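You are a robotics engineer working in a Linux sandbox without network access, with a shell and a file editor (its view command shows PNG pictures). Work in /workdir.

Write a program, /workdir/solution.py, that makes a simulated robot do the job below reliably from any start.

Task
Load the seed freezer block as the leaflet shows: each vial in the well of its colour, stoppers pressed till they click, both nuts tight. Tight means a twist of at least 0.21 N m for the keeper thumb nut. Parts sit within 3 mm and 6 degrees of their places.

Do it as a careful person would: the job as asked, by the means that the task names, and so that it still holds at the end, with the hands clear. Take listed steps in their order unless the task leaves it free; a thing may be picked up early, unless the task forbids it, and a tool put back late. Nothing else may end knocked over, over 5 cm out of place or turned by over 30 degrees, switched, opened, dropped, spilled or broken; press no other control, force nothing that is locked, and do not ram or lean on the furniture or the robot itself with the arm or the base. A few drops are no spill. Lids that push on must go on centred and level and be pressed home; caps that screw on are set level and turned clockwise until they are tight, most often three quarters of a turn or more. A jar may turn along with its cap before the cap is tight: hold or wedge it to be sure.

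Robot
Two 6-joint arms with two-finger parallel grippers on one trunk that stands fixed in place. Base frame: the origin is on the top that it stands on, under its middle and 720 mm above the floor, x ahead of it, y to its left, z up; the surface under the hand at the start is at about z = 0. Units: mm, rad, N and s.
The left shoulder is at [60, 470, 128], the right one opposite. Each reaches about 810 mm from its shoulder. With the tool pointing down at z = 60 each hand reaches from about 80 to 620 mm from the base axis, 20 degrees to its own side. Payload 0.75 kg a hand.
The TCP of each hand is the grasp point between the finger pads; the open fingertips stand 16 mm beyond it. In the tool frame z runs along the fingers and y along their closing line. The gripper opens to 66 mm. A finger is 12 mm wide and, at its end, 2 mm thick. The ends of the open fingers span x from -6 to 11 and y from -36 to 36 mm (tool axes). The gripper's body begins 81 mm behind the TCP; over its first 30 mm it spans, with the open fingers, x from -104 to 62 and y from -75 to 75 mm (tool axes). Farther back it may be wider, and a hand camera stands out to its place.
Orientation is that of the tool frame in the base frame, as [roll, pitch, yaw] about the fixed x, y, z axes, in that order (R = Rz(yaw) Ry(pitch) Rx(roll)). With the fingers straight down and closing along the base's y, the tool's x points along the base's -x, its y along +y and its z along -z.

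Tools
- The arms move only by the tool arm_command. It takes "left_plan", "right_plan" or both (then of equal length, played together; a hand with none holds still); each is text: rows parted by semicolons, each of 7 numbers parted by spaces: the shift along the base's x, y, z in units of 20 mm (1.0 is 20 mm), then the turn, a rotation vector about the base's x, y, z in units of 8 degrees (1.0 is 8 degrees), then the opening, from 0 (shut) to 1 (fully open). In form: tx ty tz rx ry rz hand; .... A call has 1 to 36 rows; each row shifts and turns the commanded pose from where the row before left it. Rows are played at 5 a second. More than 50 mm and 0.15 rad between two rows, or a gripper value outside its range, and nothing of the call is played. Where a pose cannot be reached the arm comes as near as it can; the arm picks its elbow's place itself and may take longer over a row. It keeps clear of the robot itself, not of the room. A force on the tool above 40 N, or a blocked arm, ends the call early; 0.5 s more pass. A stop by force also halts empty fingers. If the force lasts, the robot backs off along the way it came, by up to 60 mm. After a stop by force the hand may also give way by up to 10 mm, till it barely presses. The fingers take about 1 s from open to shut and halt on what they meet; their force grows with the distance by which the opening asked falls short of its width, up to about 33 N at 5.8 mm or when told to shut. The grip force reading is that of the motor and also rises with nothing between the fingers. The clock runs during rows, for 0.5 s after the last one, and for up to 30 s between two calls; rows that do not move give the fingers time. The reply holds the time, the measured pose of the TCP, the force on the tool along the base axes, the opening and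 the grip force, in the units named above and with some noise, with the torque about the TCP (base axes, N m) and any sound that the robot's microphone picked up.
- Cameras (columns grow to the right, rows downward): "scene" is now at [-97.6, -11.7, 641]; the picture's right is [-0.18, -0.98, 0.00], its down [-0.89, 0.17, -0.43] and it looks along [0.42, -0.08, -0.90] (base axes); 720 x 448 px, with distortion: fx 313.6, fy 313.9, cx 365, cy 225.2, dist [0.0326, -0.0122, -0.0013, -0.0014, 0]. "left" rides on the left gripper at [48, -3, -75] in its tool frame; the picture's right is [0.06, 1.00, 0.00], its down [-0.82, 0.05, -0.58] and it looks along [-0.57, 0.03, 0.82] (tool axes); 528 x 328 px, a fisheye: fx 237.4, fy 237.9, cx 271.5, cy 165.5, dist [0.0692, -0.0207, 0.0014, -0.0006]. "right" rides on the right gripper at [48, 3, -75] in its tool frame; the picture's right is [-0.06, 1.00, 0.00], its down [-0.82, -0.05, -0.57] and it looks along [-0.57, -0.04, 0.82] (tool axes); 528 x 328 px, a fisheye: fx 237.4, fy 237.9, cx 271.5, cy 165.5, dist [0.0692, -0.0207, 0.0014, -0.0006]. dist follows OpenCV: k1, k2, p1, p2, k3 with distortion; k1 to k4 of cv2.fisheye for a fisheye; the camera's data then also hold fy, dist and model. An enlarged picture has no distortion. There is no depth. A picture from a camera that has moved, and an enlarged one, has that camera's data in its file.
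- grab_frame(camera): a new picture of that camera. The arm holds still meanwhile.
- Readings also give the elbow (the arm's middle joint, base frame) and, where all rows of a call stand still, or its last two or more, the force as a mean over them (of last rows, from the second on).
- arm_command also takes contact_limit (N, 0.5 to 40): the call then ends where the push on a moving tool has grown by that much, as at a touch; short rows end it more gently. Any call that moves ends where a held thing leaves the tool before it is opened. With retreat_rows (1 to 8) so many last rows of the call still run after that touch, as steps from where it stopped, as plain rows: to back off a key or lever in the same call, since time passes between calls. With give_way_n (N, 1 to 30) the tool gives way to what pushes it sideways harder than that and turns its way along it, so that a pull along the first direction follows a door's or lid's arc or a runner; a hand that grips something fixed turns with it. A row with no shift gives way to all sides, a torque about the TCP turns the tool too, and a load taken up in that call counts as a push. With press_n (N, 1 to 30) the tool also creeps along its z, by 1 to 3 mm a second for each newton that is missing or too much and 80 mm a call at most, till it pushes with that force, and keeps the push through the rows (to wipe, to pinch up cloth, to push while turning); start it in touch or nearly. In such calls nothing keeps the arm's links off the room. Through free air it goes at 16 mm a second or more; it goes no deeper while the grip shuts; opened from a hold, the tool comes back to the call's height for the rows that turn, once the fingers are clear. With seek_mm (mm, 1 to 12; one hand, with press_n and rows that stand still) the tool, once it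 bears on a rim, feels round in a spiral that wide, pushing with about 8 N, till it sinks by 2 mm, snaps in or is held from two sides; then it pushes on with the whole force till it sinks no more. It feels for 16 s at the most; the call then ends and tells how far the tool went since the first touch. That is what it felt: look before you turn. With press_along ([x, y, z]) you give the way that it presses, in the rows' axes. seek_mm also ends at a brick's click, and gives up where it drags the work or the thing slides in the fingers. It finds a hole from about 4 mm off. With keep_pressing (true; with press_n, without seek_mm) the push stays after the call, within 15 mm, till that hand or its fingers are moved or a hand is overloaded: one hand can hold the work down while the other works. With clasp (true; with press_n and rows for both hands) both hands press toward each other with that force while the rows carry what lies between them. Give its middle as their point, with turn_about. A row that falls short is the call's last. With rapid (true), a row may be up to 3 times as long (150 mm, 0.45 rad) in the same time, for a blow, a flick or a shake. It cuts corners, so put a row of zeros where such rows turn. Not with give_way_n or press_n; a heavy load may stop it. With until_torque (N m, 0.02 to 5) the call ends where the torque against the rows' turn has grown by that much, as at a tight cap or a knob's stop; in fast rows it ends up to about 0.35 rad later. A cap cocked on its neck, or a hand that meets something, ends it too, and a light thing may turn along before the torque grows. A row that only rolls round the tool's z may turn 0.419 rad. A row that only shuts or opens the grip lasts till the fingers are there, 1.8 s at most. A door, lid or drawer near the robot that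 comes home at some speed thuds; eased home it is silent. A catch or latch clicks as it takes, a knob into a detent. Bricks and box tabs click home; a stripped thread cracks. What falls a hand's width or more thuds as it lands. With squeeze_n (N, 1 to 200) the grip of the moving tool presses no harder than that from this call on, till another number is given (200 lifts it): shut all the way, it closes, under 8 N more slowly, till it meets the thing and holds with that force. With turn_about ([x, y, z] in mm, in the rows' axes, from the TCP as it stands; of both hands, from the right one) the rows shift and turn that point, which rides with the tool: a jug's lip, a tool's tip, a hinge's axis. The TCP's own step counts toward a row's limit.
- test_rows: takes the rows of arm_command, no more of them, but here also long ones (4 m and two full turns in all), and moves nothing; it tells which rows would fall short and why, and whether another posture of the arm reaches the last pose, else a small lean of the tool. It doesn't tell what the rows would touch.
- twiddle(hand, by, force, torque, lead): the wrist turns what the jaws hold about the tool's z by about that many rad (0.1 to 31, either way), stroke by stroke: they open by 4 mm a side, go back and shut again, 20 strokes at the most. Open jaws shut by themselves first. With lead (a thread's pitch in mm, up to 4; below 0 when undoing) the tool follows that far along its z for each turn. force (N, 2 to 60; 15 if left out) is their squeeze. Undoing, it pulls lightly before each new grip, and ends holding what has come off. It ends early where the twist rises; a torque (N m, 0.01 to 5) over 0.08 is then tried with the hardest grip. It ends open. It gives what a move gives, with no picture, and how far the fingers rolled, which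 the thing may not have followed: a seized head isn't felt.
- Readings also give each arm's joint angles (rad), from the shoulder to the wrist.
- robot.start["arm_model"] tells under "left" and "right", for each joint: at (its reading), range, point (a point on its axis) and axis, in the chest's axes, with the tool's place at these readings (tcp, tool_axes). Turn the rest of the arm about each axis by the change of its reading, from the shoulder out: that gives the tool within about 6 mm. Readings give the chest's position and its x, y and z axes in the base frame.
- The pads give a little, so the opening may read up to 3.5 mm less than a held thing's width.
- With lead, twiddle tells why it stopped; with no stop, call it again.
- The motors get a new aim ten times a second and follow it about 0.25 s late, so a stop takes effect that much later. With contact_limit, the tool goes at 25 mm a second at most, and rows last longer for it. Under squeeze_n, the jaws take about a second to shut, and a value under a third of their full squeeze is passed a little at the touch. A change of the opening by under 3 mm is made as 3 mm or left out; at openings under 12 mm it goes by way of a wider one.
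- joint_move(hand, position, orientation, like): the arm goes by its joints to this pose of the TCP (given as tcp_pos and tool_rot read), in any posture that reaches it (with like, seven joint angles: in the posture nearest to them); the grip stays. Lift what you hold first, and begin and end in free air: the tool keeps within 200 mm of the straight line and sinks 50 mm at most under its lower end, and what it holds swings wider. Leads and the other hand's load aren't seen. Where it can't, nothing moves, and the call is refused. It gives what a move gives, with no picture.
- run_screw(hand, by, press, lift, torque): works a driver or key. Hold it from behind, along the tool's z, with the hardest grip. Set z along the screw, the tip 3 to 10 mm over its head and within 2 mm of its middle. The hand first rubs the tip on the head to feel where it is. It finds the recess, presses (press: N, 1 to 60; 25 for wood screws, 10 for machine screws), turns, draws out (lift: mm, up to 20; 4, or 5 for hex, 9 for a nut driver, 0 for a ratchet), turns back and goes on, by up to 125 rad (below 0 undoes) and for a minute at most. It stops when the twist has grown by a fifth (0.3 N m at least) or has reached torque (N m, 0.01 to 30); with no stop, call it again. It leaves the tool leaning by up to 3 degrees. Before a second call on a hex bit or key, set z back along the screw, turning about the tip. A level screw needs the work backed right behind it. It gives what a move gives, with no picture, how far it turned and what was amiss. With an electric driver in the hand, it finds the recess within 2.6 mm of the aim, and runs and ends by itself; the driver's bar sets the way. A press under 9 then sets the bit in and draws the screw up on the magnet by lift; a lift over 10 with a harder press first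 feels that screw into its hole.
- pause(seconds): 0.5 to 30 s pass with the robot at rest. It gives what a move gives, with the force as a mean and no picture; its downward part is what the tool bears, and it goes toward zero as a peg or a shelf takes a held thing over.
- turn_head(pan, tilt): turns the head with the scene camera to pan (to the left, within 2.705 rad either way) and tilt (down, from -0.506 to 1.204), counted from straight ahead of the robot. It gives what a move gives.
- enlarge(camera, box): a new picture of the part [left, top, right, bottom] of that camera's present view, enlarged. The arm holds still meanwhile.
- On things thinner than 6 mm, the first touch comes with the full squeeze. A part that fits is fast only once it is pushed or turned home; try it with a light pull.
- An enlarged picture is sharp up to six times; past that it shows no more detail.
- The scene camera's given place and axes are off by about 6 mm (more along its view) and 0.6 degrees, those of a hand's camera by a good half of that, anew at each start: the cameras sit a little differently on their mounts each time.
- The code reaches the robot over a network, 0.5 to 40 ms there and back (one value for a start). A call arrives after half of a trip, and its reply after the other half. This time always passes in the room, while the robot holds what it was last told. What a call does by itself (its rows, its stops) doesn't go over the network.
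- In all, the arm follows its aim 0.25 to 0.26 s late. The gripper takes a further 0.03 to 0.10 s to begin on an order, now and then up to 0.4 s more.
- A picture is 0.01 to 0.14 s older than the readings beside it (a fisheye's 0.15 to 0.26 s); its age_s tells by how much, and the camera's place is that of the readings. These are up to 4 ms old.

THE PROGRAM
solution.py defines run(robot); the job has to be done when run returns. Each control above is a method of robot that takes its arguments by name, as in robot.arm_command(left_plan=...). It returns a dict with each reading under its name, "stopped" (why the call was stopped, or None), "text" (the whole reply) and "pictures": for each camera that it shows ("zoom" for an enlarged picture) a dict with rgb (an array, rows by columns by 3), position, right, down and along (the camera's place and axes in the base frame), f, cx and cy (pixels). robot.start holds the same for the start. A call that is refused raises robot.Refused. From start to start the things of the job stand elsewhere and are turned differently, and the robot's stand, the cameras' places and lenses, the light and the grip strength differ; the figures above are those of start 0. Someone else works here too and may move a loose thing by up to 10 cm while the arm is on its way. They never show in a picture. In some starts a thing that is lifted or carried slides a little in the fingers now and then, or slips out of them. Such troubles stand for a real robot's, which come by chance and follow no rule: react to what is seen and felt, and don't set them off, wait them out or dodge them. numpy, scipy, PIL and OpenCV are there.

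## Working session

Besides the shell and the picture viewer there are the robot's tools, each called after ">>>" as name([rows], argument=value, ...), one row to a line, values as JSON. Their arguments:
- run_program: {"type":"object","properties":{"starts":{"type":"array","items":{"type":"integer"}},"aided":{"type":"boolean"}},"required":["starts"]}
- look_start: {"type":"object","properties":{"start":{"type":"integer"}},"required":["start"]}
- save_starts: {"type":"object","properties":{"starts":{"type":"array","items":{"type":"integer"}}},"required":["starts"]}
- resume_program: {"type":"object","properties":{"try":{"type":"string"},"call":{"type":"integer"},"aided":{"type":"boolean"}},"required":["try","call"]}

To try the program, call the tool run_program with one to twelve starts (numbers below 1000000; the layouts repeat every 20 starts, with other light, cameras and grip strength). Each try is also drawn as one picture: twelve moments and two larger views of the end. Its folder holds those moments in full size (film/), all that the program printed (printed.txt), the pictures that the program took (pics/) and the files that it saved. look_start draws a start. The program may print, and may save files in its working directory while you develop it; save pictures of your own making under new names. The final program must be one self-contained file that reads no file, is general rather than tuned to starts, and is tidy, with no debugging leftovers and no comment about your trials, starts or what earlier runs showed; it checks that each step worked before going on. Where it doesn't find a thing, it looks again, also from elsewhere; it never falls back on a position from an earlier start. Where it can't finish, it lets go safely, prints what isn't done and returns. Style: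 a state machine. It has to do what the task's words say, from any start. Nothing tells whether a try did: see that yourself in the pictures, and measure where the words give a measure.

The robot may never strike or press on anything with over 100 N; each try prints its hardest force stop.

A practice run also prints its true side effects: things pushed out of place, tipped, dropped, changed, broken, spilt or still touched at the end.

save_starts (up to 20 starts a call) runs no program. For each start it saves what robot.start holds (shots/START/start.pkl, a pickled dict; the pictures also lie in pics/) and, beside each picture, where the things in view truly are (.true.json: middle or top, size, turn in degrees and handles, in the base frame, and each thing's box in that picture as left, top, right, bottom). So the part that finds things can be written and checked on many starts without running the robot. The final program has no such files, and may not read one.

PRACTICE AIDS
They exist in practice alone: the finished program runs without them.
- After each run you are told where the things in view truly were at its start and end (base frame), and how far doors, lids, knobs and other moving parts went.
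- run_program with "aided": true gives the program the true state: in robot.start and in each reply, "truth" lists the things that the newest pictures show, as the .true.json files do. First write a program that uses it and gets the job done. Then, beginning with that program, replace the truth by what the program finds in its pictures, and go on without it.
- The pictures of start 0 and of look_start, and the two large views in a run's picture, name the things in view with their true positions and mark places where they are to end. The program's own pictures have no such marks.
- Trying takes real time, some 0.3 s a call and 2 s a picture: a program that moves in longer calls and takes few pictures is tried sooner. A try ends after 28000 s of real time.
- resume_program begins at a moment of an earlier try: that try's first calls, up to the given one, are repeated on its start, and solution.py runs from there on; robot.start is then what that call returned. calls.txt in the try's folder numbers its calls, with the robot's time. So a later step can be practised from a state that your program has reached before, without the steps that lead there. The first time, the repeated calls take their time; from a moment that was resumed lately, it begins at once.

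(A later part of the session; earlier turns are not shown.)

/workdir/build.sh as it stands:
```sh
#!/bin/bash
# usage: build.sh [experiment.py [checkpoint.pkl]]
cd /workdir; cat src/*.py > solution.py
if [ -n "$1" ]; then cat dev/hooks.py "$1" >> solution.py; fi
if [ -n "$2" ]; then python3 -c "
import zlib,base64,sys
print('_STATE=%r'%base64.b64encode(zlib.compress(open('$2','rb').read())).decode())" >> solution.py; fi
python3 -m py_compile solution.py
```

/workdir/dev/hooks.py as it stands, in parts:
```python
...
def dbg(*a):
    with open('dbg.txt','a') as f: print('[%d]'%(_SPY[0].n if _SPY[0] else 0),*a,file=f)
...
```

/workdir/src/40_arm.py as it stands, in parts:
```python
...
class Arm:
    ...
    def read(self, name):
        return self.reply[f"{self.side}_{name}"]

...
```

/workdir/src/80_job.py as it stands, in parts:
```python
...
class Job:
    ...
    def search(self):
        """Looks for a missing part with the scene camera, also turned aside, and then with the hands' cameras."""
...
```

>>> run_program(starts=[6], aided=true)

```text
start 6: the program ran to its end; ended at 23 s after 6 calls; force stops 0; side effects: none; picture: runs/032_start6/film.png
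truly, at the start (base frame, mm): seed freezer block middle [383.0, -37.0, 50.0], turned -90.0 degrees; seed vial middle [262.0, 387.0, 31.0], turned 149.0 degrees; seed vial middle [212.0, 256.0, 31.0], turned 156.0 degrees; seed vial middle [475.0, 199.0, 31.0], turned -130.0 degrees; seed vial middle [285.0, -70.0, 31.0], turned -47.0 degrees; seed vial middle [486.0, 44.0, 31.0], turned -146.0 degrees; seed vial middle [551.0, -66.0, 31.0], turned -95.0 degrees; seed vial middle [509.0, 309.0, 31.0], turned -15.0 degrees; silica gel cartridge middle [546.0, 29.0, 36.0], turned 23.0 degrees; keeper plate middle [433.0, -448.0, 12.0], turned 113.0 degrees; stopper middle [201.0, 81.0, 10.0], turned 136.0 degrees; stopper middle [514.0, -249.0, 10.0], turned -73.0 degrees; stopper middle [370.0, -262.0, 10.0], turned -52.0 degrees; stopper middle [548.0, -157.0, 10.0], turned -67.0 degrees; stopper middle [551.0, -18.0, 10.0], turned 96.0 degrees; stopper middle [497.0, -17.0, 10.0], turned 146.0 degrees
truly, at the end (base frame, mm): seed freezer block middle [387.0, -79.0, 50.0], turned -93.0 degrees; seed vial middle [262.0, 387.0, 31.0], turned 149.0 degrees; seed vial middle [212.0, 256.0, 31.0], turned 156.0 degrees; seed vial middle [475.0, 199.0, 31.0], turned -130.0 degrees; seed vial middle [285.0, -70.0, 31.0], turned -47.0 degrees; seed vial middle [486.0, 44.0, 31.0], turned -146.0 degrees; seed vial middle [551.0, -66.0, 31.0], turned -95.0 degrees; seed vial middle [509.0, 309.0, 31.0], turned -15.0 degrees; silica gel cartridge middle [546.0, 29.0, 36.0], turned 23.0 degrees; keeper plate middle [433.0, -448.0, 12.0], turned 113.0 degrees; stopper middle [201.0, 81.0, 10.0], turned 136.0 degrees; stopper middle [514.0, -249.0, 10.0], turned -73.0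 degrees; stopper middle [370.0, -262.0, 10.0], turned -52.0 degrees; stopper middle [548.0, -157.0, 10.0], turned -67.0 degrees; stopper middle [551.0, -18.0, 10.0], turned 96.0 degrees; stopper middle [497.0, -17.0, 10.0], turned 146.0 degrees
```

View /workdir/runs/032_start6/film.png

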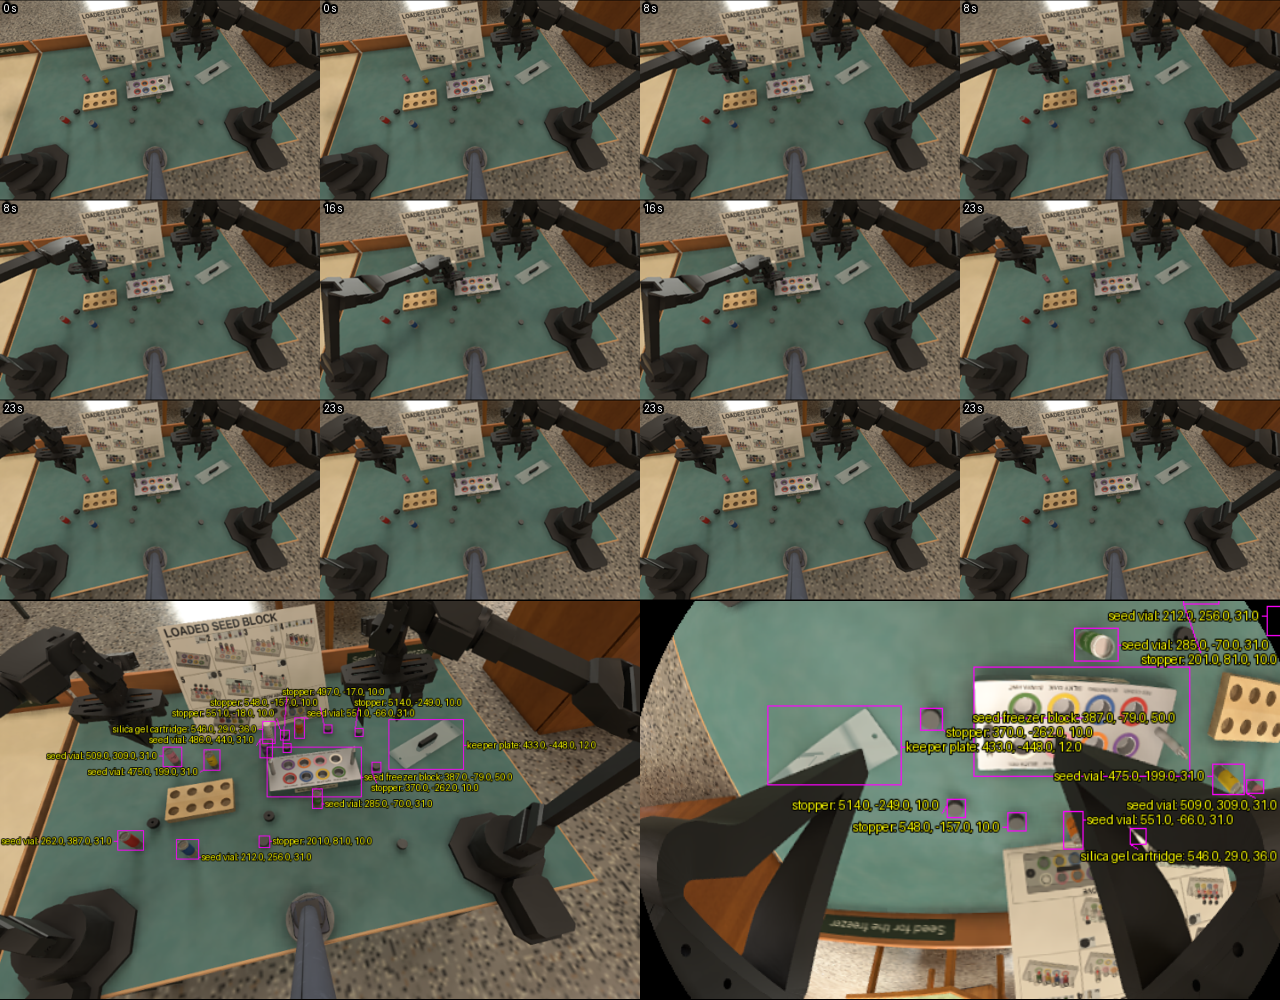

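```bash
cd /workdir && ./build.sh dev/trace.py && cat > dev/summ.py <<'EOF'
import sys,re,pickle,numpy as np
for run in sys.argv[1:]:
    T=open(run+'/dbg.txt').read().splitlines(); out=[]
    st=[l for l in T if ' == ' in l]
    print(run.split('/')[-1],st[-1][:80])
    cur=''
    for i,l in enumerate(T):
        if ' == ' in l: cur=l.split(' == ')[1].split(' t=')[0]
        if 'TROUBLE' in l or 'Error' in l or ('STOPPED' in l and 'torque' not in l) or 'GONE' in l or 'SPOT' in l: print('    ',cur,'|',l[:150])
        m=re.search(r'load \w+ chg \[([^\]]*)\]',l)
        if m:
            c=np.array(m.group(1).split(),float)
            if np.abs(c[:3]).max()>3 or np.abs(c[3:]).max()>4: print('    ',cur,'|',l[:150])
    txt='\n'.join(T)
    segs=re.split(r'\n(?=\[\d+\] == )',txt); ins=[(s.count('settled'),s.split(' == ')[1].split(' t=')[0]) for s in segs if '== insert' in s[:30]]
    print('     pecks',[(n,w[11:]) for n,w in ins if n>1],'presses',[s.count('  press ') for s in segs if '== press' in s[:30]],'strokes',txt.count('== turn_nut'),'twists',[re.findall(r'tq (\S+)',s)[-2:] for s in segs if '== tighten' in s[:30]])
EOF
python3 dev/summ.py runs/031_start*
```

```text
031_start1 [727] == finish  t=1183 cpu 47 real 1442
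     pecks [(2, 'orange vial')] presses [2, 3, 3, 1, 2, 3, 2] strokes 16 twists [['0.43', '0.46'], ['0.46', '0.46']]
031_start19 [769] == finish  t=1226 cpu 50 real 1471
     grasp the purple vial's stopper | [271] TROUBLE the stopper isn't where it was
     insert the first nut | [555]   load nut chg [-2.14 -0.01  1.28 -0.2  12.9 ] grip pt [1.74 0.27 8.05] lean 13.1 z 122.8 0.97 134 w 25.7
     pecks [(2, 'purple vial'), (2, "yellow vial's stopper"), (2, 'first nut')] presses [0, 2, 2, 0, 3, 0, 0] strokes 16 twists [['0.45', '0.46'], ['0.39', '0.49']]
031_start3 [789] == finish  t=1264 cpu 54 real 1528
     choose the red vial | [160] TROUBLE the left arm has fallen short
     recover the red vial | [161] TROUBLE the left arm has fallen short
     grasp the yellow vial's stopper | [430] TROUBLE the stopper isn't where it was
     insert the first nut | [553]   load nut chg [-1.79  0.29  0.83  1.55 10.21] grip pt [ 2.07 -0.17 10.27] lean 10.6 z 120.4 0.99 137 w 26.2
     pecks [(3, 'first nut')] presses [2, 2, 0, 3, 2, 0, 2] strokes 16 twists [['0.46', '0.46'], ['0.45', '0.42']]
```

>>> run_program(starts=[40,42,44,45,46,47,48,49,51,54,55,57], aided=true)

```text
start 40: the program ran to its end; ended at 1372 s after 868 calls; force stops 0; side effects: none; picture: runs/033_start40/film.png
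truly, at the start (base frame, mm): seed freezer block middle [317.0, -83.0, 50.0], turned 109.0 degrees; seed vial middle [486.0, -145.0, 31.0], turned -50.0 degrees; seed vial middle [318.0, 388.0, 31.0], turned -95.0 degrees; seed vial middle [548.0, 189.0, 31.0], turned -68.0 degrees; seed vial middle [198.0, 148.0, 31.0], turned -114.0 degrees; seed vial middle [420.0, 309.0, 31.0], turned 73.0 degrees; seed vial middle [459.0, -5.0, 31.0], turned -104.0 degrees; seed vial middle [137.0, 196.0, 31.0], turned 137.0 degrees; silica gel cartridge middle [472.0, 137.0, 36.0], turned 101.0 degrees; keeper plate middle [573.0, -390.0, 12.0], turned -150.0 degrees; stopper middle [207.0, -434.0, 10.0], turned 174.0 degrees; stopper middle [540.0, -147.0, 10.0], turned -80.0 degrees; stopper middle [251.0, -261.0, 10.0], turned 67.0 degrees; stopper middle [260.0, -351.0, 10.0], turned -11.0 degrees; stopper middle [389.0, -361.0, 10.0], turned -118.0 degrees; stopper middle [382.0, -272.0, 10.0], turned 165.0 degrees
truly, at the end (base frame, mm): seed freezer block middle [318.0, -106.0, 50.0], turned 106.0 degrees; seed vial middle [360.0, -165.0, 41.0], turned -42.0 degrees; seed vial middle [347.0, -121.0, 41.0], turned -160.0 degrees; seed vial middle [334.0, -77.0, 41.0], turned -141.0 degrees; seed vial middle [321.0, -33.0, 41.0], turned -44.0 degrees; seed vial middle [314.0, -179.0, 41.0], turned 169.0 degrees; seed vial middle [301.0, -135.0, 41.0], turned 108.0 degrees; seed vial middle [289.0, -90.0, 41.0], turned 153.0 degrees; silica gel cartridge middle [276.0, -46.0, 46.0], turned 64.0 degrees; keeper plate middle [318.0, -106.0, 96.0], turned -74.0 degrees; stopper middle [334.0, -77.0, 74.0], turned 131.0 degrees; stopper middle [289.0, -90.0, 74.0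], turned -41.0 degrees; stopper middle [314.0, -179.0, 74.0], turned 68.0 degrees; stopper middle [347.0, -121.0, 74.0], turned 5.0 degrees; stopper middle [360.0, -165.0, 74.0], turned -95.0 degrees; stopper middle [301.0, -134.0, 74.0], turned -171.0 degrees
While fitting the first nut: the nut sits badly
While fitting the first nut: the nut sits badly
The block is loaded.

start 42: the program ran to its end; ended at 1559 s after 1236 calls; force stops 1, the hardest at 40 N; side effects: none; picture: runs/033_start42/film.png
truly, at the start (base frame, mm): seed freezer block middle [379.0, 124.0, 50.0], turned 174.0 degrees; seed vial middle [202.0, 287.0, 31.0], turned 97.0 degrees; seed vial middle [379.0, 1.0, 31.0], turned -102.0 degrees; seed vial middle [583.0, 108.0, 31.0], turned -102.0 degrees; seed vial middle [517.0, 451.0, 31.0], turned -82.0 degrees; seed vial middle [469.0, 243.0, 31.0], turned -81.0 degrees; seed vial middle [629.0, 314.0, 31.0], turned -49.0 degrees; seed vial middle [557.0, 293.0, 31.0], turned -78.0 degrees; silica gel cartridge middle [556.0, 397.0, 36.0], turned 8.0 degrees; keeper plate middle [485.0, -216.0, 12.0], turned 74.0 degrees; stopper middle [462.0, -29.0, 10.0], turned -164.0 degrees; stopper middle [225.0, 13.0, 10.0], turned -127.0 degrees; stopper middle [143.0, 66.0, 10.0], turned -156.0 degrees; stopper middle [368.0, -138.0, 10.0], turned 166.0 degrees; stopper middle [235.0, -102.0, 10.0], turned 72.0 degrees; stopper middle [309.0, -155.0, 10.0], turned 146.0 degrees
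truly, at the end (base frame, mm): seed freezer block middle [389.0, 129.0, 50.0], turned 178.0 degrees; seed vial middle [459.0, 151.0, 41.0], turned 76.0 degrees; seed vial middle [413.0, 153.0, 41.0], turned -82.0 degrees; seed vial middle [367.0, 155.0, 41.0], turned -100.0 degrees; seed vial middle [321.0, 156.0, 41.0], turned 56.0 degrees; seed vial middle [457.0, 103.0, 41.0], turned -79.0 degrees; seed vial middle [411.0, 104.0, 41.0], turned -90.0 degrees; seed vial middle [365.0, 106.0, 41.0], turned -74.0 degrees; silica gel cartridge middle [319.0, 108.0, 46.0], turned -17.0 degrees; keeper plate middle [388.0, 129.0, 96.0], turned 178.0 degrees; stopper middle [411.0, 104.0, 74.0], turned -151.0 degrees; stopper middle [457.0, 103.0, 74.0], turned -86.0 degrees; stopper middle [365.0, 106.0, 74.0], turned -123.0 degrees; stopper middle [321.0, 156.0, 74.0], turned 43.0 degrees; stopper middle [459.0, 151.0, 74.0], turned 103.0 degrees; stopper middle [413.0, 153.0, 74.0], turned 164.0 degrees
While fitting the first nut: the nut sits badly
While fitting the first nut: the left arm was stopped: stopped in row 6 (left hand): the force on the tool passed its limit at 40 N (the readings are from after the stop); the commanded pose is now the measured one
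While fitting the first nut: the block isn't where it was
While fitting the first nut: the nut sits badly
While fitting the first nut: the block isn't where it was
While fitting the first nut: the nut sits badly
While fitting the first nut: the nut doesn't go in
While fitting the second nut: no nut is to be seen
While fitting the second nut: no nut is to be seen
Not done: the second nut

start 44: the program ran to its end; ended at 1444 s after 1088 calls; force stops 2, the hardest at 40 N; side effects: none; picture: runs/033_start44/film.png
truly, at the start (base frame, mm): seed freezer block middle [375.0, 76.0, 50.0], turned 172.0 degrees; seed vial middle [276.0, 424.0, 31.0], turned 120.0 degrees; seed vial middle [157.0, 88.0, 31.0], turned -83.0 degrees; seed vial middle [167.0, 245.0, 31.0], turned -173.0 degrees; seed vial middle [559.0, 122.0, 31.0], turned 15.0 degrees; seed vial middle [568.0, 223.0, 31.0], turned -105.0 degrees; seed vial middle [209.0, 82.0, 31.0], turned 33.0 degrees; seed vial middle [489.0, 253.0, 31.0], turned 0.0 degrees; silica gel cartridge middle [573.0, 282.0, 36.0], turned -164.0 degrees; keeper plate middle [559.0, -351.0, 12.0], turned 163.0 degrees; stopper middle [311.0, -285.0, 10.0], turned -115.0 degrees; stopper middle [230.0, -134.0, 10.0], turned -29.0 degrees; stopper middle [223.0, -77.0, 10.0], turned 143.0 degrees; stopper middle [329.0, -192.0, 10.0], turned 109.0 degrees; stopper middle [551.0, -86.0, 10.0], turned 38.0 degrees; stopper middle [455.0, -95.0, 10.0], turned 35.0 degrees
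truly, at the end (base frame, mm): seed freezer block middle [391.0, 76.0, 50.0], turned 173.0 degrees; seed vial middle [464.0, 90.0, 42.0], turned 50.0 degrees; seed vial middle [416.0, 97.0, 41.0], turned -58.0 degrees; seed vial middle [371.0, 103.0, 41.0], turned -156.0 degrees; seed vial middle [327.0, 108.0, 42.0], turned -41.0 degrees; seed vial middle [455.0, 44.0, 42.0], turned -131.0 degrees; seed vial middle [412.0, 49.0, 42.0], turned 49.0 degrees; seed vial middle [365.0, 55.0, 41.0], turned -18.0 degrees; silica gel cartridge middle [320.0, 61.0, 46.0], turned 54.0 degrees; keeper plate middle [390.0, 77.0, 96.0], turned -7.0 degrees; stopper middle [329.0, 107.0, 74.0], turned 117.0 degrees; stopper middle [416.0, 97.0, 74.0], turned -4.0 degrees; stopper middle [415.0, 49.0, 74.0], turned 164.0 degrees; stopper middle [465.0, 89.0, 74.0], turned -87.0 degrees; stopper middle [371.0, 103.0, 74.0], turned 69.0 degrees; stopper middle [452.0, 44.0, 74.0], turned 45.0 degrees
While fitting the keeper plate: the nut isn't where it was
While fitting the first nut: the nut sits badly
While fitting the first nut: the left arm was stopped: stopped in row 4 (left hand): the force on the tool passed its limit at 40 N (the readings are from after the stop); the commanded pose is now the measured one
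While fitting the first nut: the block isn't where it was
While fitting the first nut: the nut sits badly
While fitting the first nut: the block isn't where it was
While fitting the first nut: the left arm has fallen short
While fitting the first nut: the nut isn't on its seat
While fitting the first nut: no nut is to be seen
Not done: the first nut, the second nut

start 45: the program ran to its end; ended at 457 s after 369 calls; force stops 0; side effects: none; picture: runs/033_start45/film.png
truly, at the start (base frame, mm): seed freezer block middle [381.0, -54.0, 50.0], turned -92.0 degrees; seed vial middle [515.0, 339.0, 31.0], turned 88.0 degrees; seed vial middle [448.0, 225.0, 31.0], turned -46.0 degrees; seed vial middle [281.0, -65.0, 31.0], turned 121.0 degrees; seed vial middle [247.0, 19.0, 31.0], turned -123.0 degrees; seed vial middle [564.0, 128.0, 31.0], turned -171.0 degrees; seed vial middle [568.0, -10.0, 31.0], turned -26.0 degrees; seed vial middle [167.0, 261.0, 31.0], turned 55.0 degrees; silica gel cartridge middle [518.0, 39.0, 36.0], turned -23.0 degrees; keeper plate middle [500.0, -442.0, 12.0], turned -109.0 degrees; stopper middle [225.0, -33.0, 10.0], turned -38.0 degrees; stopper middle [326.0, -224.0, 10.0], turned -69.0 degrees; stopper middle [79.0, -125.0, 10.0], turned 68.0 degrees; stopper middle [502.0, -8.0, 10.0], turned 98.0 degrees; stopper middle [245.0, -203.0, 10.0], turned 103.0 degrees; stopper middle [340.0, -271.0, 10.0], turned 172.0 degrees
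truly, at the end (base frame, mm): seed freezer block middle [381.0, -54.0, 50.0], turned -92.0 degrees; seed vial middle [515.0, 339.0, 31.0], turned 88.0 degrees; seed vial middle [448.0, 225.0, 31.0], turned -46.0 degrees; seed vial middle [281.0, -65.0, 31.0], turned 121.0 degrees; seed vial middle [247.0, 19.0, 31.0], turned -123.0 degrees; seed vial middle [407.0, 13.0, 41.0], turned 128.0 degrees; seed vial middle [405.0, -33.0, 41.0], turned -20.0 degrees; seed vial middle [404.0, -77.0, 41.0], turned 30.0 degrees; silica gel cartridge middle [403.0, -124.0, 46.0], turned 79.0 degrees; keeper plate middle [500.0, -442.0, 12.0], turned -109.0 degrees; stopper middle [225.0, -33.0, 10.0], turned -38.0 degrees; stopper middle [326.0, -224.0, 10.0], turned -69.0 degrees; stopper middle [79.0, -125.0, 10.0], turned 68.0 degrees; stopper middle [502.0, -8.0, 10.0], turned 98.0 degrees; stopper middle [245.0, -203.0, 10.0], turned 103.0 degrees; stopper middle [340.0, -271.0, 10.0], turned 172.0 degrees
While fitting the cartridge: the cartridge sits badly
While fitting the cartridge: the cartridge isn't where it was
While fitting the cartridge: no cartridge is to be seen
While fitting the cartridge: no cartridge is to be seen
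Not done: the cartridge, the red vial, the blue vial, the yellow vial, the green vial, the purple vial's stopper, the orange vial's stopper, the pink vial's stopper, the red vial's stopper, the blue vial's stopper, the yellow vial's stopper, the green vial's stopper, the keeper plate, the first nut, the second nut

start 46: the program ran to its end; ended at 1261 s after 797 calls; force stops 0; side effects: none; picture: runs/033_start46/film.png
truly, at the start (base frame, mm): seed freezer block middle [383.0, -37.0, 50.0], turned -90.0 degrees; seed vial middle [262.0, 387.0, 31.0], turned 149.0 degrees; seed vial middle [212.0, 256.0, 31.0], turned 156.0 degrees; seed vial middle [475.0, 199.0, 31.0], turned -130.0 degrees; seed vial middle [285.0, -70.0, 31.0], turned -47.0 degrees; seed vial middle [486.0, 44.0, 31.0], turned -146.0 degrees; seed vial middle [551.0, -66.0, 31.0], turned -95.0 degrees; seed vial middle [509.0, 309.0, 31.0], turned -15.0 degrees; silica gel cartridge middle [546.0, 29.0, 36.0], turned 23.0 degrees; keeper plate middle [433.0, -448.0, 12.0], turned 113.0 degrees; stopper middle [201.0, 81.0, 10.0], turned 136.0 degrees; stopper middle [514.0, -249.0, 10.0], turned -73.0 degrees; stopper middle [370.0, -262.0, 10.0], turned -52.0 degrees; stopper middle [548.0, -157.0, 10.0], turned -67.0 degrees; stopper middle [551.0, -18.0, 10.0], turned 96.0 degrees; stopper middle [497.0, -17.0, 10.0], turned 146.0 degrees
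truly, at the end (base frame, mm): seed freezer block middle [383.0, -37.0, 50.0], turned -90.0 degrees; seed vial middle [359.0, 33.0, 41.0], turned -180.0 degrees; seed vial middle [359.0, -14.0, 41.0], turned 148.0 degrees; seed vial middle [359.0, -59.0, 41.0], turned -169.0 degrees; seed vial middle [359.0, -106.0, 41.0], turned -151.0 degrees; seed vial middle [407.0, 32.0, 41.0], turned -147.0 degrees; seed vial middle [408.0, -13.0, 41.0], turned -79.0 degrees; seed vial middle [407.0, -59.0, 41.0], turned -67.0 degrees; silica gel cartridge middle [407.0, -107.0, 47.0], turned 9.0 degrees; keeper plate middle [382.0, -37.0, 96.0], turned 90.0 degrees; stopper middle [359.0, 33.0, 74.0], turned 150.0 degrees; stopper middle [359.0, -14.0, 74.0], turned -43.0 degrees; stopper middle [407.0, -59.0, 74.0], turned -28.0 degrees; stopper middle [408.0, -13.0, 74.0], turned -44.0 degrees; stopper middle [407.0, 32.0, 74.0], turned 105.0 degrees; stopper middle [359.0, -106.0, 74.0], turned 95.0 degrees
While fitting the orange vial's stopper: the stopper isn't where it was
The block is loaded.

start 47: the program ran to its end; ended at 1372 s after 870 calls; force stops 0; side effects: none; picture: runs/033_start47/film.png
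truly, at the start (base frame, mm): seed freezer block middle [430.0, -28.0, 50.0], turned -62.0 degrees; seed vial middle [180.0, 300.0, 31.0], turned -165.0 degrees; seed vial middle [451.0, 238.0, 31.0], turned 106.0 degrees; seed vial middle [272.0, 374.0, 31.0], turned 139.0 degrees; seed vial middle [270.0, 151.0, 31.0], turned -84.0 degrees; seed vial middle [154.0, 57.0, 31.0], turned -11.0 degrees; seed vial middle [258.0, 36.0, 31.0], turned 130.0 degrees; seed vial middle [274.0, -70.0, 31.0], turned 15.0 degrees; silica gel cartridge middle [178.0, 239.0, 36.0], turned -30.0 degrees; keeper plate middle [584.0, -383.0, 12.0], turned 31.0 degrees; stopper middle [161.0, -155.0, 10.0], turned 98.0 degrees; stopper middle [255.0, -241.0, 10.0], turned 68.0 degrees; stopper middle [279.0, -121.0, 10.0], turned 59.0 degrees; stopper middle [211.0, -109.0, 10.0], turned 92.0 degrees; stopper middle [234.0, -290.0, 10.0], turned 7.0 degrees; stopper middle [355.0, -310.0, 10.0], turned 141.0 degrees
truly, at the end (base frame, mm): seed freezer block middle [428.0, -29.0, 50.0], turned -63.0 degrees; seed vial middle [376.0, 22.0, 41.0], turned 132.0 degrees; seed vial middle [396.0, -19.0, 41.0], turned 109.0 degrees; seed vial middle [418.0, -60.0, 41.0], turned -23.0 degrees; seed vial middle [438.0, -101.0, 41.0], turned -103.0 degrees; seed vial middle [419.0, 43.0, 41.0], turned 24.0 degrees; seed vial middle [440.0, 3.0, 41.0], turned 125.0 degrees; seed vial middle [460.0, -38.0, 41.0], turned 12.0 degrees; silica gel cartridge middle [481.0, -80.0, 46.0], turned -50.0 degrees; keeper plate middle [429.0, -30.0, 96.0], turned 117.0 degrees; stopper middle [376.0, 22.0, 74.0], turned 78.0 degrees; stopper middle [438.0, -101.0, 74.0], turned 64.0 degrees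; stopper middle [440.0, 3.0, 74.0], turned 49.0 degrees; stopper middle [419.0, 43.0, 74.0], turned 119.0 degrees; stopper middle [396.0, -19.0, 74.0], turned -5.0 degrees; stopper middle [460.0, -38.0, 74.0], turned 145.0 degrees
While fitting the blue vial's stopper: the stopper isn't where it was
The block is loaded.

start 48: the program ran to its end; ended at 1232 s after 771 calls; force stops 0; side effects: none; picture: runs/033_start48/film.png
truly, at the start (base frame, mm): seed freezer block middle [189.0, -10.0, 50.0], turned 114.0 degrees; seed vial middle [554.0, 127.0, 31.0], turned -8.0 degrees; seed vial middle [343.0, 48.0, 31.0], turned -82.0 degrees; seed vial middle [533.0, 56.0, 31.0], turned -76.0 degrees; seed vial middle [348.0, 96.0, 31.0], turned -158.0 degrees; seed vial middle [462.0, 370.0, 31.0], turned -63.0 degrees; seed vial middle [464.0, 310.0, 31.0], turned -163.0 degrees; seed vial middle [520.0, 222.0, 31.0], turned 156.0 degrees; silica gel cartridge middle [398.0, 346.0, 36.0], turned -11.0 degrees; keeper plate middle [526.0, -153.0, 12.0], turned 98.0 degrees; stopper middle [392.0, -103.0, 10.0], turned 140.0 degrees; stopper middle [233.0, -264.0, 10.0], turned -68.0 degrees; stopper middle [428.0, -429.0, 10.0], turned -35.0 degrees; stopper middle [380.0, -284.0, 10.0], turned -92.0 degrees; stopper middle [514.0, -365.0, 10.0], turned -129.0 degrees; stopper middle [137.0, -209.0, 10.0], turned -85.0 degrees
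truly, at the end (base frame, mm): seed freezer block middle [188.0, -12.0, 50.0], turned 113.0 degrees; seed vial middle [236.0, -66.0, 41.0], turned -75.0 degrees; seed vial middle [219.0, -23.0, 41.0], turned -102.0 degrees; seed vial middle [201.0, 19.0, 41.0], turned -128.0 degrees; seed vial middle [184.0, 61.0, 41.0], turned -84.0 degrees; seed vial middle [192.0, -84.0, 41.0], turned -124.0 degrees; seed vial middle [174.0, -43.0, 41.0], turned 137.0 degrees; seed vial middle [157.0, 1.0, 41.0], turned 102.0 degrees; silica gel cartridge middle [139.0, 43.0, 46.0], turned -76.0 degrees; keeper plate middle [188.0, -13.0, 96.0], turned 113.0 degrees; stopper middle [174.0, -43.0, 74.0], turned 170.0 degrees; stopper middle [192.0, -84.0, 74.0], turned -45.0 degrees; stopper middle [201.0, 19.0, 74.0], turned 41.0 degrees; stopper middle [157.0, 1.0, 74.0], turned -40.0 degrees; stopper middle [219.0, -23.0, 74.0], turned -69.0 degrees; stopper middle [184.0, 61.0, 74.0], turned -93.0 degrees
The block is loaded.

start 49: the program ran to its end; ended at 1500 s after 1051 calls; force stops 1, the hardest at 40 N; side effects: none; picture: runs/033_start49/film.png
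truly, at the start (base frame, mm): seed freezer block middle [370.0, 89.0, 50.0], turned -81.0 degrees; seed vial middle [274.0, 285.0, 31.0], turned -155.0 degrees; seed vial middle [128.0, 275.0, 31.0], turned -124.0 degrees; seed vial middle [509.0, 492.0, 31.0], turned 139.0 degrees; seed vial middle [580.0, 357.0, 31.0], turned 108.0 degrees; seed vial middle [162.0, 105.0, 31.0], turned -98.0 degrees; seed vial middle [519.0, 80.0, 31.0], turned 35.0 degrees; seed vial middle [350.0, 513.0, 31.0], turned -155.0 degrees; silica gel cartridge middle [442.0, 404.0, 36.0], turned -82.0 degrees; keeper plate middle [489.0, -256.0, 12.0], turned -47.0 degrees; stopper middle [518.0, -16.0, 10.0], turned -89.0 degrees; stopper middle [193.0, -163.0, 10.0], turned 22.0 degrees; stopper middle [307.0, -92.0, 10.0], turned -42.0 degrees; stopper middle [253.0, 34.0, 10.0], turned -46.0 degrees; stopper middle [242.0, 156.0, 10.0], turned 144.0 degrees; stopper middle [538.0, -79.0, 10.0], turned -109.0 degrees
truly, at the end (base frame, mm): seed freezer block middle [376.0, 73.0, 50.0], turned -80.0 degrees; seed vial middle [340.0, 137.0, 41.0], turned -69.0 degrees; seed vial middle [349.0, 92.0, 41.0], turned -77.0 degrees; seed vial middle [356.0, 46.0, 41.0], turned 97.0 degrees; seed vial middle [365.0, 1.0, 41.0], turned 57.0 degrees; seed vial middle [387.0, 146.0, 41.0], turned -63.0 degrees; seed vial middle [395.0, 100.0, 41.0], turned -20.0 degrees; seed vial middle [404.0, 55.0, 41.0], turned 157.0 degrees; silica gel cartridge middle [412.0, 9.0, 46.0], turned -110.0 degrees; keeper plate middle [377.0, 73.0, 96.0], turned -80.0 degrees; stopper middle [365.0, 1.0, 74.0], turned -87.0 degrees; stopper middle [356.0, 46.0, 74.0], turned 160.0 degrees; stopper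 middle [340.0, 137.0, 74.0], turned -25.0 degrees; stopper middle [387.0, 146.0, 74.0], turned -20.0 degrees; stopper middle [395.0, 100.0, 74.0], turned 161.0 degrees; stopper middle [349.0, 92.0, 74.0], turned -84.0 degrees
While fitting the second nut: the nut sits badly
While fitting the second nut: the right arm was stopped: stopped in row 5 (right hand): the force on the tool passed its limit at 40 N (the readings are from after the stop); the commanded pose is now the measured one
While fitting the second nut: no nut is to be seen
While fitting the second nut: no nut is to be seen
Not done: the second nut

start 51: the program ran to its end; ended at 1304 s after 815 calls; force stops 0; side effects: none; picture: runs/033_start51/film.png
truly, at the start (base frame, mm): seed freezer block middle [390.0, -29.0, 50.0], turned -92.0 degrees; seed vial middle [422.0, 156.0, 37.0], turned 53.0 degrees; seed vial middle [398.0, 379.0, 31.0], turned 131.0 degrees; seed vial middle [255.0, 32.0, 31.0], turned 70.0 degrees; seed vial middle [170.0, 305.0, 31.0], turned -37.0 degrees; seed vial middle [504.0, 34.0, 31.0], turned 161.0 degrees; seed vial middle [398.0, 325.0, 31.0], turned -28.0 degrees; seed vial middle [288.0, 156.0, 31.0], turned 100.0 degrees; silica gel cartridge middle [494.0, 83.0, 36.0], turned -127.0 degrees; keeper plate middle [603.0, -437.0, 12.0], turned 161.0 degrees; stopper middle [352.0, -440.0, 10.0], turned -23.0 degrees; stopper middle [260.0, -402.0, 10.0], turned -115.0 degrees; stopper middle [255.0, -346.0, 10.0], turned -52.0 degrees; stopper middle [516.0, -198.0, 10.0], turned -41.0 degrees; stopper middle [521.0, -135.0, 10.0], turned 45.0 degrees; stopper middle [232.0, -163.0, 10.0], turned -128.0 degrees
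truly, at the end (base frame, mm): seed freezer block middle [390.0, -29.0, 50.0], turned -92.0 degrees; seed vial middle [368.0, 41.0, 41.0], turned -45.0 degrees; seed vial middle [367.0, -5.0, 41.0], turned 114.0 degrees; seed vial middle [365.0, -50.0, 41.0], turned 45.0 degrees; seed vial middle [363.0, -97.0, 41.0], turned -49.0 degrees; seed vial middle [416.0, 40.0, 41.0], turned 177.0 degrees; seed vial middle [415.0, -6.0, 41.0], turned 106.0 degrees; seed vial middle [413.0, -52.0, 41.0], turned 75.0 degrees; silica gel cartridge middle [411.0, -98.0, 46.0], turned -114.0 degrees; keeper plate middle [390.0, -29.0, 96.0], turned -92.0 degrees; stopper middle [365.0, -50.0, 74.0], turned 27.0 degrees; stopper middle [367.0, -5.0, 74.0], turned -80.0 degrees; stopper middle [368.0, 41.0, 74.0], turned -32.0 degrees; stopper middle [415.0, -6.0, 74.0], turned -12.0 degrees; stopper middle [416.0, 40.0, 74.0], turned 50.0 degrees; stopper middle [413.0, -52.0, 74.0], turned -136.0 degrees
The block is loaded.

start 54: the program ran to its end; ended at 1557 s after 1109 calls; force stops 1, the hardest at 40 N; side effects: none; picture: runs/033_start54/film.png
truly, at the start (base frame, mm): seed freezer block middle [344.0, 10.0, 50.0], turned -13.0 degrees; seed vial middle [263.0, 152.0, 31.0], turned 139.0 degrees; seed vial middle [113.0, 125.0, 31.0], turned 144.0 degrees; seed vial middle [143.0, 351.0, 31.0], turned -86.0 degrees; seed vial middle [464.0, 304.0, 31.0], turned -54.0 degrees; seed vial middle [176.0, 140.0, 31.0], turned 103.0 degrees; seed vial middle [330.0, 136.0, 31.0], turned -131.0 degrees; seed vial middle [411.0, 382.0, 31.0], turned 18.0 degrees; silica gel cartridge middle [434.0, 132.0, 36.0], turned 70.0 degrees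; keeper plate middle [505.0, -231.0, 12.0], turned 82.0 degrees; stopper middle [135.0, -163.0, 10.0], turned -94.0 degrees; stopper middle [272.0, -223.0, 10.0], turned 16.0 degrees; stopper middle [367.0, -257.0, 10.0], turned -134.0 degrees; stopper middle [333.0, -156.0, 10.0], turned 107.0 degrees; stopper middle [159.0, -287.0, 10.0], turned -119.0 degrees; stopper middle [245.0, -318.0, 10.0], turned 115.0 degrees
truly, at the end (base frame, mm): seed freezer block middle [355.0, 6.0, 50.0], turned -14.0 degrees; seed vial middle [282.0, -1.0, 41.0], turned 110.0 degrees; seed vial middle [327.0, -12.0, 41.0], turned -170.0 degrees; seed vial middle [372.0, -23.0, 41.0], turned 133.0 degrees; seed vial middle [416.0, -34.0, 41.0], turned -25.0 degrees; seed vial middle [294.0, 46.0, 41.0], turned 152.0 degrees; seed vial middle [338.0, 35.0, 41.0], turned -139.0 degrees; seed vial middle [385.0, 23.0, 42.0], turned -26.0 degrees; silica gel cartridge middle [428.0, 12.0, 46.0], turned 64.0 degrees; keeper plate middle [354.0, 5.0, 96.0], turned -14.0 degrees; stopper middle [282.0, -1.0, 74.0], turned -96.0 degrees; stopper middle [372.0, -23.0, 74.0], turned 24.0 degrees; stopper middle [387.0, 22.0, 74.0], turned -108.0 degrees; stopper middle [338.0, 35.0, 74.0], turned 121.0 degrees; stopper middle [416.0, -34.0, 74.0], turned -128.0 degrees; stopper middle [327.0, -12.0, 74.0], turned 138.0 degrees
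While fitting the red vial's stopper: the stopper isn't where it was
While fitting the second nut: the nut sits badly
While fitting the second nut: the right arm was stopped: stopped in row 5 (right hand): the force on the tool passed its limit at 40 N (the readings are from after the stop); the commanded pose is now the measured one
While fitting the second nut: no nut is to be seen
While fitting the second nut: no nut is to be seen
Not done: the second nut

start 55: the program ran to its end; ended at 1767 s after 1259 calls; force stops 0; side effects: none; picture: runs/033_start55/film.png
truly, at the start (base frame, mm): seed freezer block middle [375.0, -22.0, 50.0], turned 0.0 degrees; seed vial middle [424.0, 324.0, 31.0], turned 131.0 degrees; seed vial middle [388.0, 142.0, 31.0], turned -123.0 degrees; seed vial middle [477.0, 113.0, 31.0], turned 7.0 degrees; seed vial middle [472.0, 328.0, 31.0], turned -166.0 degrees; seed vial middle [480.0, 68.0, 31.0], turned 1.0 degrees; seed vial middle [309.0, 433.0, 31.0], turned -100.0 degrees; seed vial middle [156.0, 40.0, 31.0], turned 43.0 degrees; silica gel cartridge middle [371.0, 81.0, 36.0], turned 92.0 degrees; keeper plate middle [496.0, -288.0, 12.0], turned 5.0 degrees; stopper middle [123.0, -63.0, 10.0], turned 31.0 degrees; stopper middle [118.0, -113.0, 10.0], turned 174.0 degrees; stopper middle [337.0, -180.0, 10.0], turned 134.0 degrees; stopper middle [305.0, -370.0, 10.0], turned 72.0 degrees; stopper middle [337.0, 129.0, 10.0], turned 61.0 degrees; stopper middle [463.0, -181.0, 10.0], turned 33.0 degrees
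truly, at the end (base frame, mm): seed freezer block middle [373.0, -16.0, 50.0], turned -5.0 degrees; seed vial middle [302.0, -35.0, 41.0], turned 86.0 degrees; seed vial middle [348.0, -38.0, 41.0], turned -176.0 degrees; seed vial middle [393.0, -42.0, 41.0], turned -57.0 degrees; seed vial middle [440.0, -45.0, 41.0], turned 96.0 degrees; seed vial middle [306.0, 13.0, 41.0], turned -29.0 degrees; seed vial middle [352.0, 10.0, 41.0], turned -108.0 degrees; seed vial middle [398.0, 6.0, 41.0], turned -18.0 degrees; silica gel cartridge middle [444.0, 2.0, 46.0], turned 111.0 degrees; keeper plate middle [373.0, -17.0, 96.0], turned -4.0 degrees; stopper middle [440.0, -45.0, 74.0], turned -12.0 degrees; stopper middle [302.0, -35.0, 74.0], turned 156.0 degrees; stopper middle [352.0, 10.0, 74.0], turned 134.0 degrees; stopper middle [393.0, -42.0, 74.0], turned 67.0 degrees; stopper middle [306.0, 13.0, 74.0], turned 47.0 degrees; stopper middle [398.0, 6.0, 74.0], turned 30.0 degrees
While fitting the first nut: the nut doesn't go in
While fitting the second nut: the block isn't where it was
While fitting the second nut: the block isn't where it was
While fitting the second nut: the nut sits badly
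While fitting the second nut: the right arm has fallen short
While fitting the second nut: no nut is to be seen
Not done: the second nut

start 57: the program ran to its end; ended at 1242 s after 804 calls; force stops 0; side effects: none; picture: runs/033_start57/film.png
truly, at the start (base frame, mm): seed freezer block middle [263.0, 54.0, 50.0], turned -94.0 degrees; seed vial middle [284.0, 313.0, 37.0], turned -132.0 degrees; seed vial middle [468.0, 224.0, 31.0], turned 104.0 degrees; seed vial middle [109.0, 303.0, 31.0], turned 22.0 degrees; seed vial middle [188.0, 333.0, 31.0], turned 17.0 degrees; seed vial middle [461.0, 361.0, 31.0], turned -156.0 degrees; seed vial middle [440.0, -66.0, 31.0], turned -31.0 degrees; seed vial middle [403.0, 81.0, 31.0], turned -50.0 degrees; silica gel cartridge middle [406.0, 134.0, 36.0], turned -167.0 degrees; keeper plate middle [477.0, -346.0, 12.0], turned 92.0 degrees; stopper middle [112.0, 49.0, 10.0], turned -67.0 degrees; stopper middle [306.0, -229.0, 10.0], turned 21.0 degrees; stopper middle [317.0, -141.0, 10.0], turned -11.0 degrees; stopper middle [488.0, 125.0, 10.0], turned 1.0 degrees; stopper middle [98.0, -20.0, 10.0], turned 141.0 degrees; stopper middle [452.0, -16.0, 10.0], turned 130.0 degrees
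truly, at the end (base frame, mm): seed freezer block middle [262.0, 55.0, 50.0], turned -94.0 degrees; seed vial middle [243.0, 125.0, 41.0], turned -69.0 degrees; seed vial middle [239.0, 79.0, 41.0], turned 8.0 degrees; seed vial middle [237.0, 33.0, 41.0], turned 26.0 degrees; seed vial middle [233.0, -12.0, 41.0], turned -5.0 degrees; seed vial middle [291.0, 122.0, 41.0], turned 167.0 degrees; seed vial middle [288.0, 75.0, 41.0], turned -6.0 degrees; seed vial middle [285.0, 31.0, 41.0], turned -61.0 degrees; silica gel cartridge middle [282.0, -16.0, 46.0], turned 158.0 degrees; keeper plate middle [261.0, 54.0, 96.0], turned 86.0 degrees; stopper middle [291.0, 122.0, 74.0], turned -42.0 degrees; stopper middle [237.0, 33.0, 74.0], turned 47.0 degrees; stopper middle [285.0, 31.0, 74.0], turned 8.0 degrees; stopper middle [243.0, 125.0, 74.0], turned -27.0 degrees; stopper middle [239.0, 79.0, 74.0], turned 130.0 degrees; stopper middle [233.0, -12.0, 74.0], turned 148.0 degrees
The block is loaded.
```

```bash
cd /workdir; python3 dev/summ.py runs/033_start* | grep -v TROUBLE | cut -c1-230
```

```text
033_start40 [867] == finish  t=1365 cpu 66 real 1590
     grasp the yellow vial's stopper | [430]   load stopper chg [ 2.32  0.01  0.12  0.3  -7.45] grip pt [ 2.31 -0.06  7.75] lean 7.0 z 121.3 0.83 138 w 23.1
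     insert the yellow vial's stopper | [435]   load stopper chg [-1.51 -0.09  0.35 -0.22  7.21] grip pt [1.74 0.05 7.95] lean 7.5 z 86.5 0.94 161 w 23.8
     choose the first nut | [514]   plan left 3.5 tilt 0.15 [560.93 249.69   7.35] SPOT [150. -12.]
     carry the first nut | [679]   load nut chg [-0.38  0.51 -3.71  2.65 -0.91] grip pt [ 1.62 -0.04 13.04] lean 1.5 z 118.6 0.83 114 w 28.0
     carry the first nut | [736]   load nut chg [ 1.55  0.45 -4.4   2.66 -1.44] grip pt [-0.33 -0.19 14.81] lean 1.8 z 118.0 0.85 116 w 26.9
     pecks [(2, 'pink vial'), (2, "green vial's stopper")] presses [0, 0, 0, 1, 0, 0, 0] strokes 18 twists [['0.39', '0.44'], ['0.42', '0.48'], ['0.44', '0.41']]
033_start42 [1234] == give_up the second nut t=1557 cpu 88 real 1837
     insert the purple vial's stopper | [281]   load stopper chg [ 0.06 -0.11  0.71 -0.18 -5.32] grip pt [ 1.2  -0.05  8.82] lean 5.7 z 87.4 0.79 137 w 22.9
     choose the keeper plate | [532]   plan right 3.1 tilt 0.00 [ 480.48 -216.11   10.85] SPOT [174. -36.]
     insert the first nut | [602]   load nut chg [-0.88  0.12  0.29  0.71  5.  ] grip pt [ 2.46 -0.12  9.38] lean 5.8 z 116.8 0.99 138 w 26.7
     insert the first nut | [609]   load nut chg [-0.74 -0.    0.26  0.09  4.12] grip pt [ 2.32 -0.15  9.19] lean 4.3 z 122.0 1.00 139 w 26.7
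     grasp the first nut | [815]   load nut chg [ 1.14  0.45  0.06  3.26 -5.7 ] grip pt [ 2.9  -0.17 10.61] lean 3.9 z 105.8 0.99 137 w 27.0
     carry the first nut | [817] STOPPED arm_command stopped in row 6 (left hand): the force on the tool passed its limit at 40 N (the readings are from after the stop); the com
     pecks [(6, "blue vial's stopper"), (3, "yellow vial's stopper"), (3, 'first nut'), (4, 'first nut'), (10, 'first nut')] presses [2, 0, 0, 0, 1, 2, 0] strokes 16 twists [['0.47', '0.44']]
033_start44 [1086] == give_up the first nut t=1442 cpu 87 real 1625
     insert the orange vial's stopper | [336]   load stopper chg [-3.88 -0.45  3.45 -0.35  3.24] grip pt [ 2.64 -0.13  8.28] lean 3.6 z 83.6 0.93 156 w 23.9
     choose the keeper plate | [595]   plan left 12.4 tilt 0.52 [551.69  49.84   7.37] SPOT [198. -12.]
     choose the keeper plate | [612]   plan right 3.2 tilt 0.00 [ 559.97 -352.54   10.93] SPOT [174. -12.]
     release the keeper plate | [657] STOPPED arm_command stopped in row 1 (left hand): the force on the tool passed its limit at 40 N (the readings are from after the stop); the com
     grasp the first nut | [922]   load nut chg [ 1.02  0.51 -0.91  2.83 -5.21] grip pt [ 2.39 -0.03 10.09] lean 3.4 z 102.6 1.00 139 w 26.8
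     carry the first nut | [924] STOPPED arm_command stopped in row 4 (left hand): the force on the tool passed its limit at 40 N (the readings are from after the stop); the com
     pecks [(2, 'yellow vial'), (2, "orange vial's stopper"), (5, "red vial's stopper"), (5, "yellow vial's stopper"), (5, "green vial's stopper")] presses [2, 3, 0, 1, 0, 2, 2] strokes 21 twists [['0.37', '0.44']]
033_start45 [367] == give_up the cartridge t=455 cpu 54 real 504
     pecks [] presses [] strokes 0 twists []
033_start46 [796] == finish  t=1257 cpu 60 real 1430
     carry the red vial's stopper | [412]   load stopper chg [ 0.72  0.15  0.02  0.34 -5.2 ] grip pt [ 1.24 -0.11 10.64] lean 5.6 z 129.6 0.86 149 w 23.1
     choose the second nut | [667]   plan left 3.2 tilt 0.00 [316.35 350.01   7.45] SPOT [198. -12.]
     pecks [(2, 'cartridge'), (2, "purple vial's stopper"), (2, "green vial's stopper")] presses [0, 2, 2, 1, 3, 3, 2] strokes 16 twists [['0.43', '0.46'], ['0.46', '0.56']]
033_start47 [869] == finish  t=1368 cpu 62 real 1576
     choose the cartridge | [134]   plan left 4.1 tilt 0.00 [186.32 236.99  36.21] SPOT [198.  12.]
     approach the orange vial's stopper | [341]   scan 9 -> 8  GONE nut[466. 397.]
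     approach the red vial's stopper | [417]   scan 6 -> 5  GONE nut[522. 303.]
     choose the second nut | [723]   plan left 3.9 tilt 0.00 [463.46 395.09   7.45] SPOT [198.  12.]
     pecks [(2, 'blue vial'), (2, "pink vial's stopper"), (4, 'keeper plate'), (2, 'second nut')] presses [0, 2, 0, 2, 0, 0, 1] strokes 16 twists [['0.45', '0.49'], ['0.39', '0.41']]
033_start48 [770] == finish  t=1227 cpu 53 real 1427
     insert the first nut | [539]   load nut chg [ 0.28  0.2  -0.85  0.78 10.2 ] grip pt [-0.14  0.18 10.02] lean 10.7 z 117.9 0.60 83 w 27.0
     insert the first nut | [549]   load nut chg [-1.21  0.    0.32 -0.13  7.68] grip pt [-0.46  0.2   9.89] lean 8.3 z 121.3 0.50 70 w 27.0
     insert the first nut | [557]   load nut chg [-3.94 -0.3   1.8  -1.3   8.63] grip pt [0.86 0.15 7.39] lean 8.8 z 123.0 0.98 136 w 27.0
     pecks [(6, 'first nut')] presses [2, 2, 2, 1, 0, 4, 0] strokes 16 twists [['0.43', '0.57'], ['0.43', '0.41']]
033_start49 [1049] == give_up the second nut t=1498 cpu 75 real 1747
     insert the first nut | [595]   load nut chg [-1.64  0.21  1.1   1.39  8.88] grip pt [ 1.59 -0.16  8.3 ] lean 9.1 z 123.4 0.99 136 w 26.8
     insert the first nut | [602]   load nut chg [-1.8   0.06  0.96  0.27 10.97] grip pt [ 1.18 -0.17  7.6 ] lean 10.8 z 123.7 0.98 136 w 26.8
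     carry the second nut | [857] STOPPED arm_command stopped in row 5 (right hand): the force on the tool passed its limit at 40 N (the readings are from after the stop); the co
     pecks [(6, "yellow vial's stopper"), (3, "green vial's stopper"), (2, 'keeper plate'), (3, 'first nut'), (2, 'second nut')] presses [2, 2, 0, 2, 3, 1, 0] strokes 16 twists [['0.39', '0.47'], ['0.45', '0.44']]
033_start51 [814] == finish  t=1299 cpu 57 real 1515
     choose the second nut | [677]   plan left 4.2 tilt 0.30 [525.67 142.44   7.49] SPOT [198.  12.]
     pecks [(3, 'blue vial'), (6, "green vial's stopper")] presses [3, 3, 2, 1, 1, 0, 2] strokes 16 twists [['0.39', '0.43'], ['0.39', '0.41']]
033_start54 [1107] == give_up the second nut t=1555 cpu 82 real 1805
     grasp the second nut | [915]   load nut chg [ 1.04 -0.6  -0.63 -2.95 -4.51] grip pt [ 2.55 -0.03 11.34] lean 3.4 z 104.9 0.98 136 w 26.8
     carry the second nut | [917] STOPPED arm_command stopped in row 5 (right hand): the force on the tool passed its limit at 40 N (the readings are from after the stop); the co
     pecks [(2, 'blue vial'), (2, 'first nut')] presses [0, 2, 2, 0, 2, 0, 2] strokes 28 twists [['0.40', '0.46'], ['0.46', '0.44']]
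033_start55 [1257] == give_up the second nut t=1765 cpu 90 real 2046
     choose the green vial | [243]   plan left 4.6 tilt 0.00 [476.36 325.21  30.91] SPOT [150.  36.]
     recover the second nut | [817]   load nut chg [ 1.2   0.43 -0.77  2.65 -8.31] grip pt [ 2.27 -0.29 10.59] lean 8.6 z 123.0 0.99 137 w 25.9
     choose the second nut | [823]   plan left 7.4 tilt 0.00 [292.3  468.37   7.5 ] SPOT [150. -12.]
     pecks [(10, 'first nut'), (3, 'second nut')] presses [2, 0, 0, 0, 2, 2, 2] strokes 34 twists [['0.42', '0.39'], ['0.33', '0.37']]
033_start57 [803] == finish  t=1236 cpu 57 real 1421
     carry the blue vial | [206]   load vial chg [ 0.44 -0.47 -3.61 -0.64 -0.26] grip pt [ 1.84 -0.16  9.94] lean 1.0 z 122.6 0.87 103 w 22.3
     carry the red vial's stopper | [382]   load stopper chg [ 1.39 -0.29 -0.56 -1.11 -5.49] grip pt [ 3.11 -0.03 11.92] lean 5.9 z 127.7 0.86 149 w 23.0
     approach the keeper plate | [497]   scan 3 -> 2  GONE nut[522. 340.]
     insert the first nut | [549]   load nut chg [-0.99  0.06  0.57  0.54  4.77] grip pt [ 1.82 -0.22 10.52] lean 5.6 z 121.0 0.99 136 w 27.0
     insert the first nut | [559]   load nut chg [-1.2   0.04  0.51  0.19  6.71] grip pt [ 1.71 -0.23 10.09] lean 7.0 z 121.6 0.99 137 w 27.0
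     insert the first nut | [566]   load nut chg [-2.02  0.17  0.85  0.87 11.99] grip pt [ 1.33 -0.24  9.55] lean 12.1 z 124.5 0.98 136 w 27.0
     pecks [(2, 'red vial'), (4, 'first nut')] presses [2, 3, 0, 0, 2, 3, 2] strokes 16 twists [['0.41', '0.40'], ['0.38', '0.41']]
```

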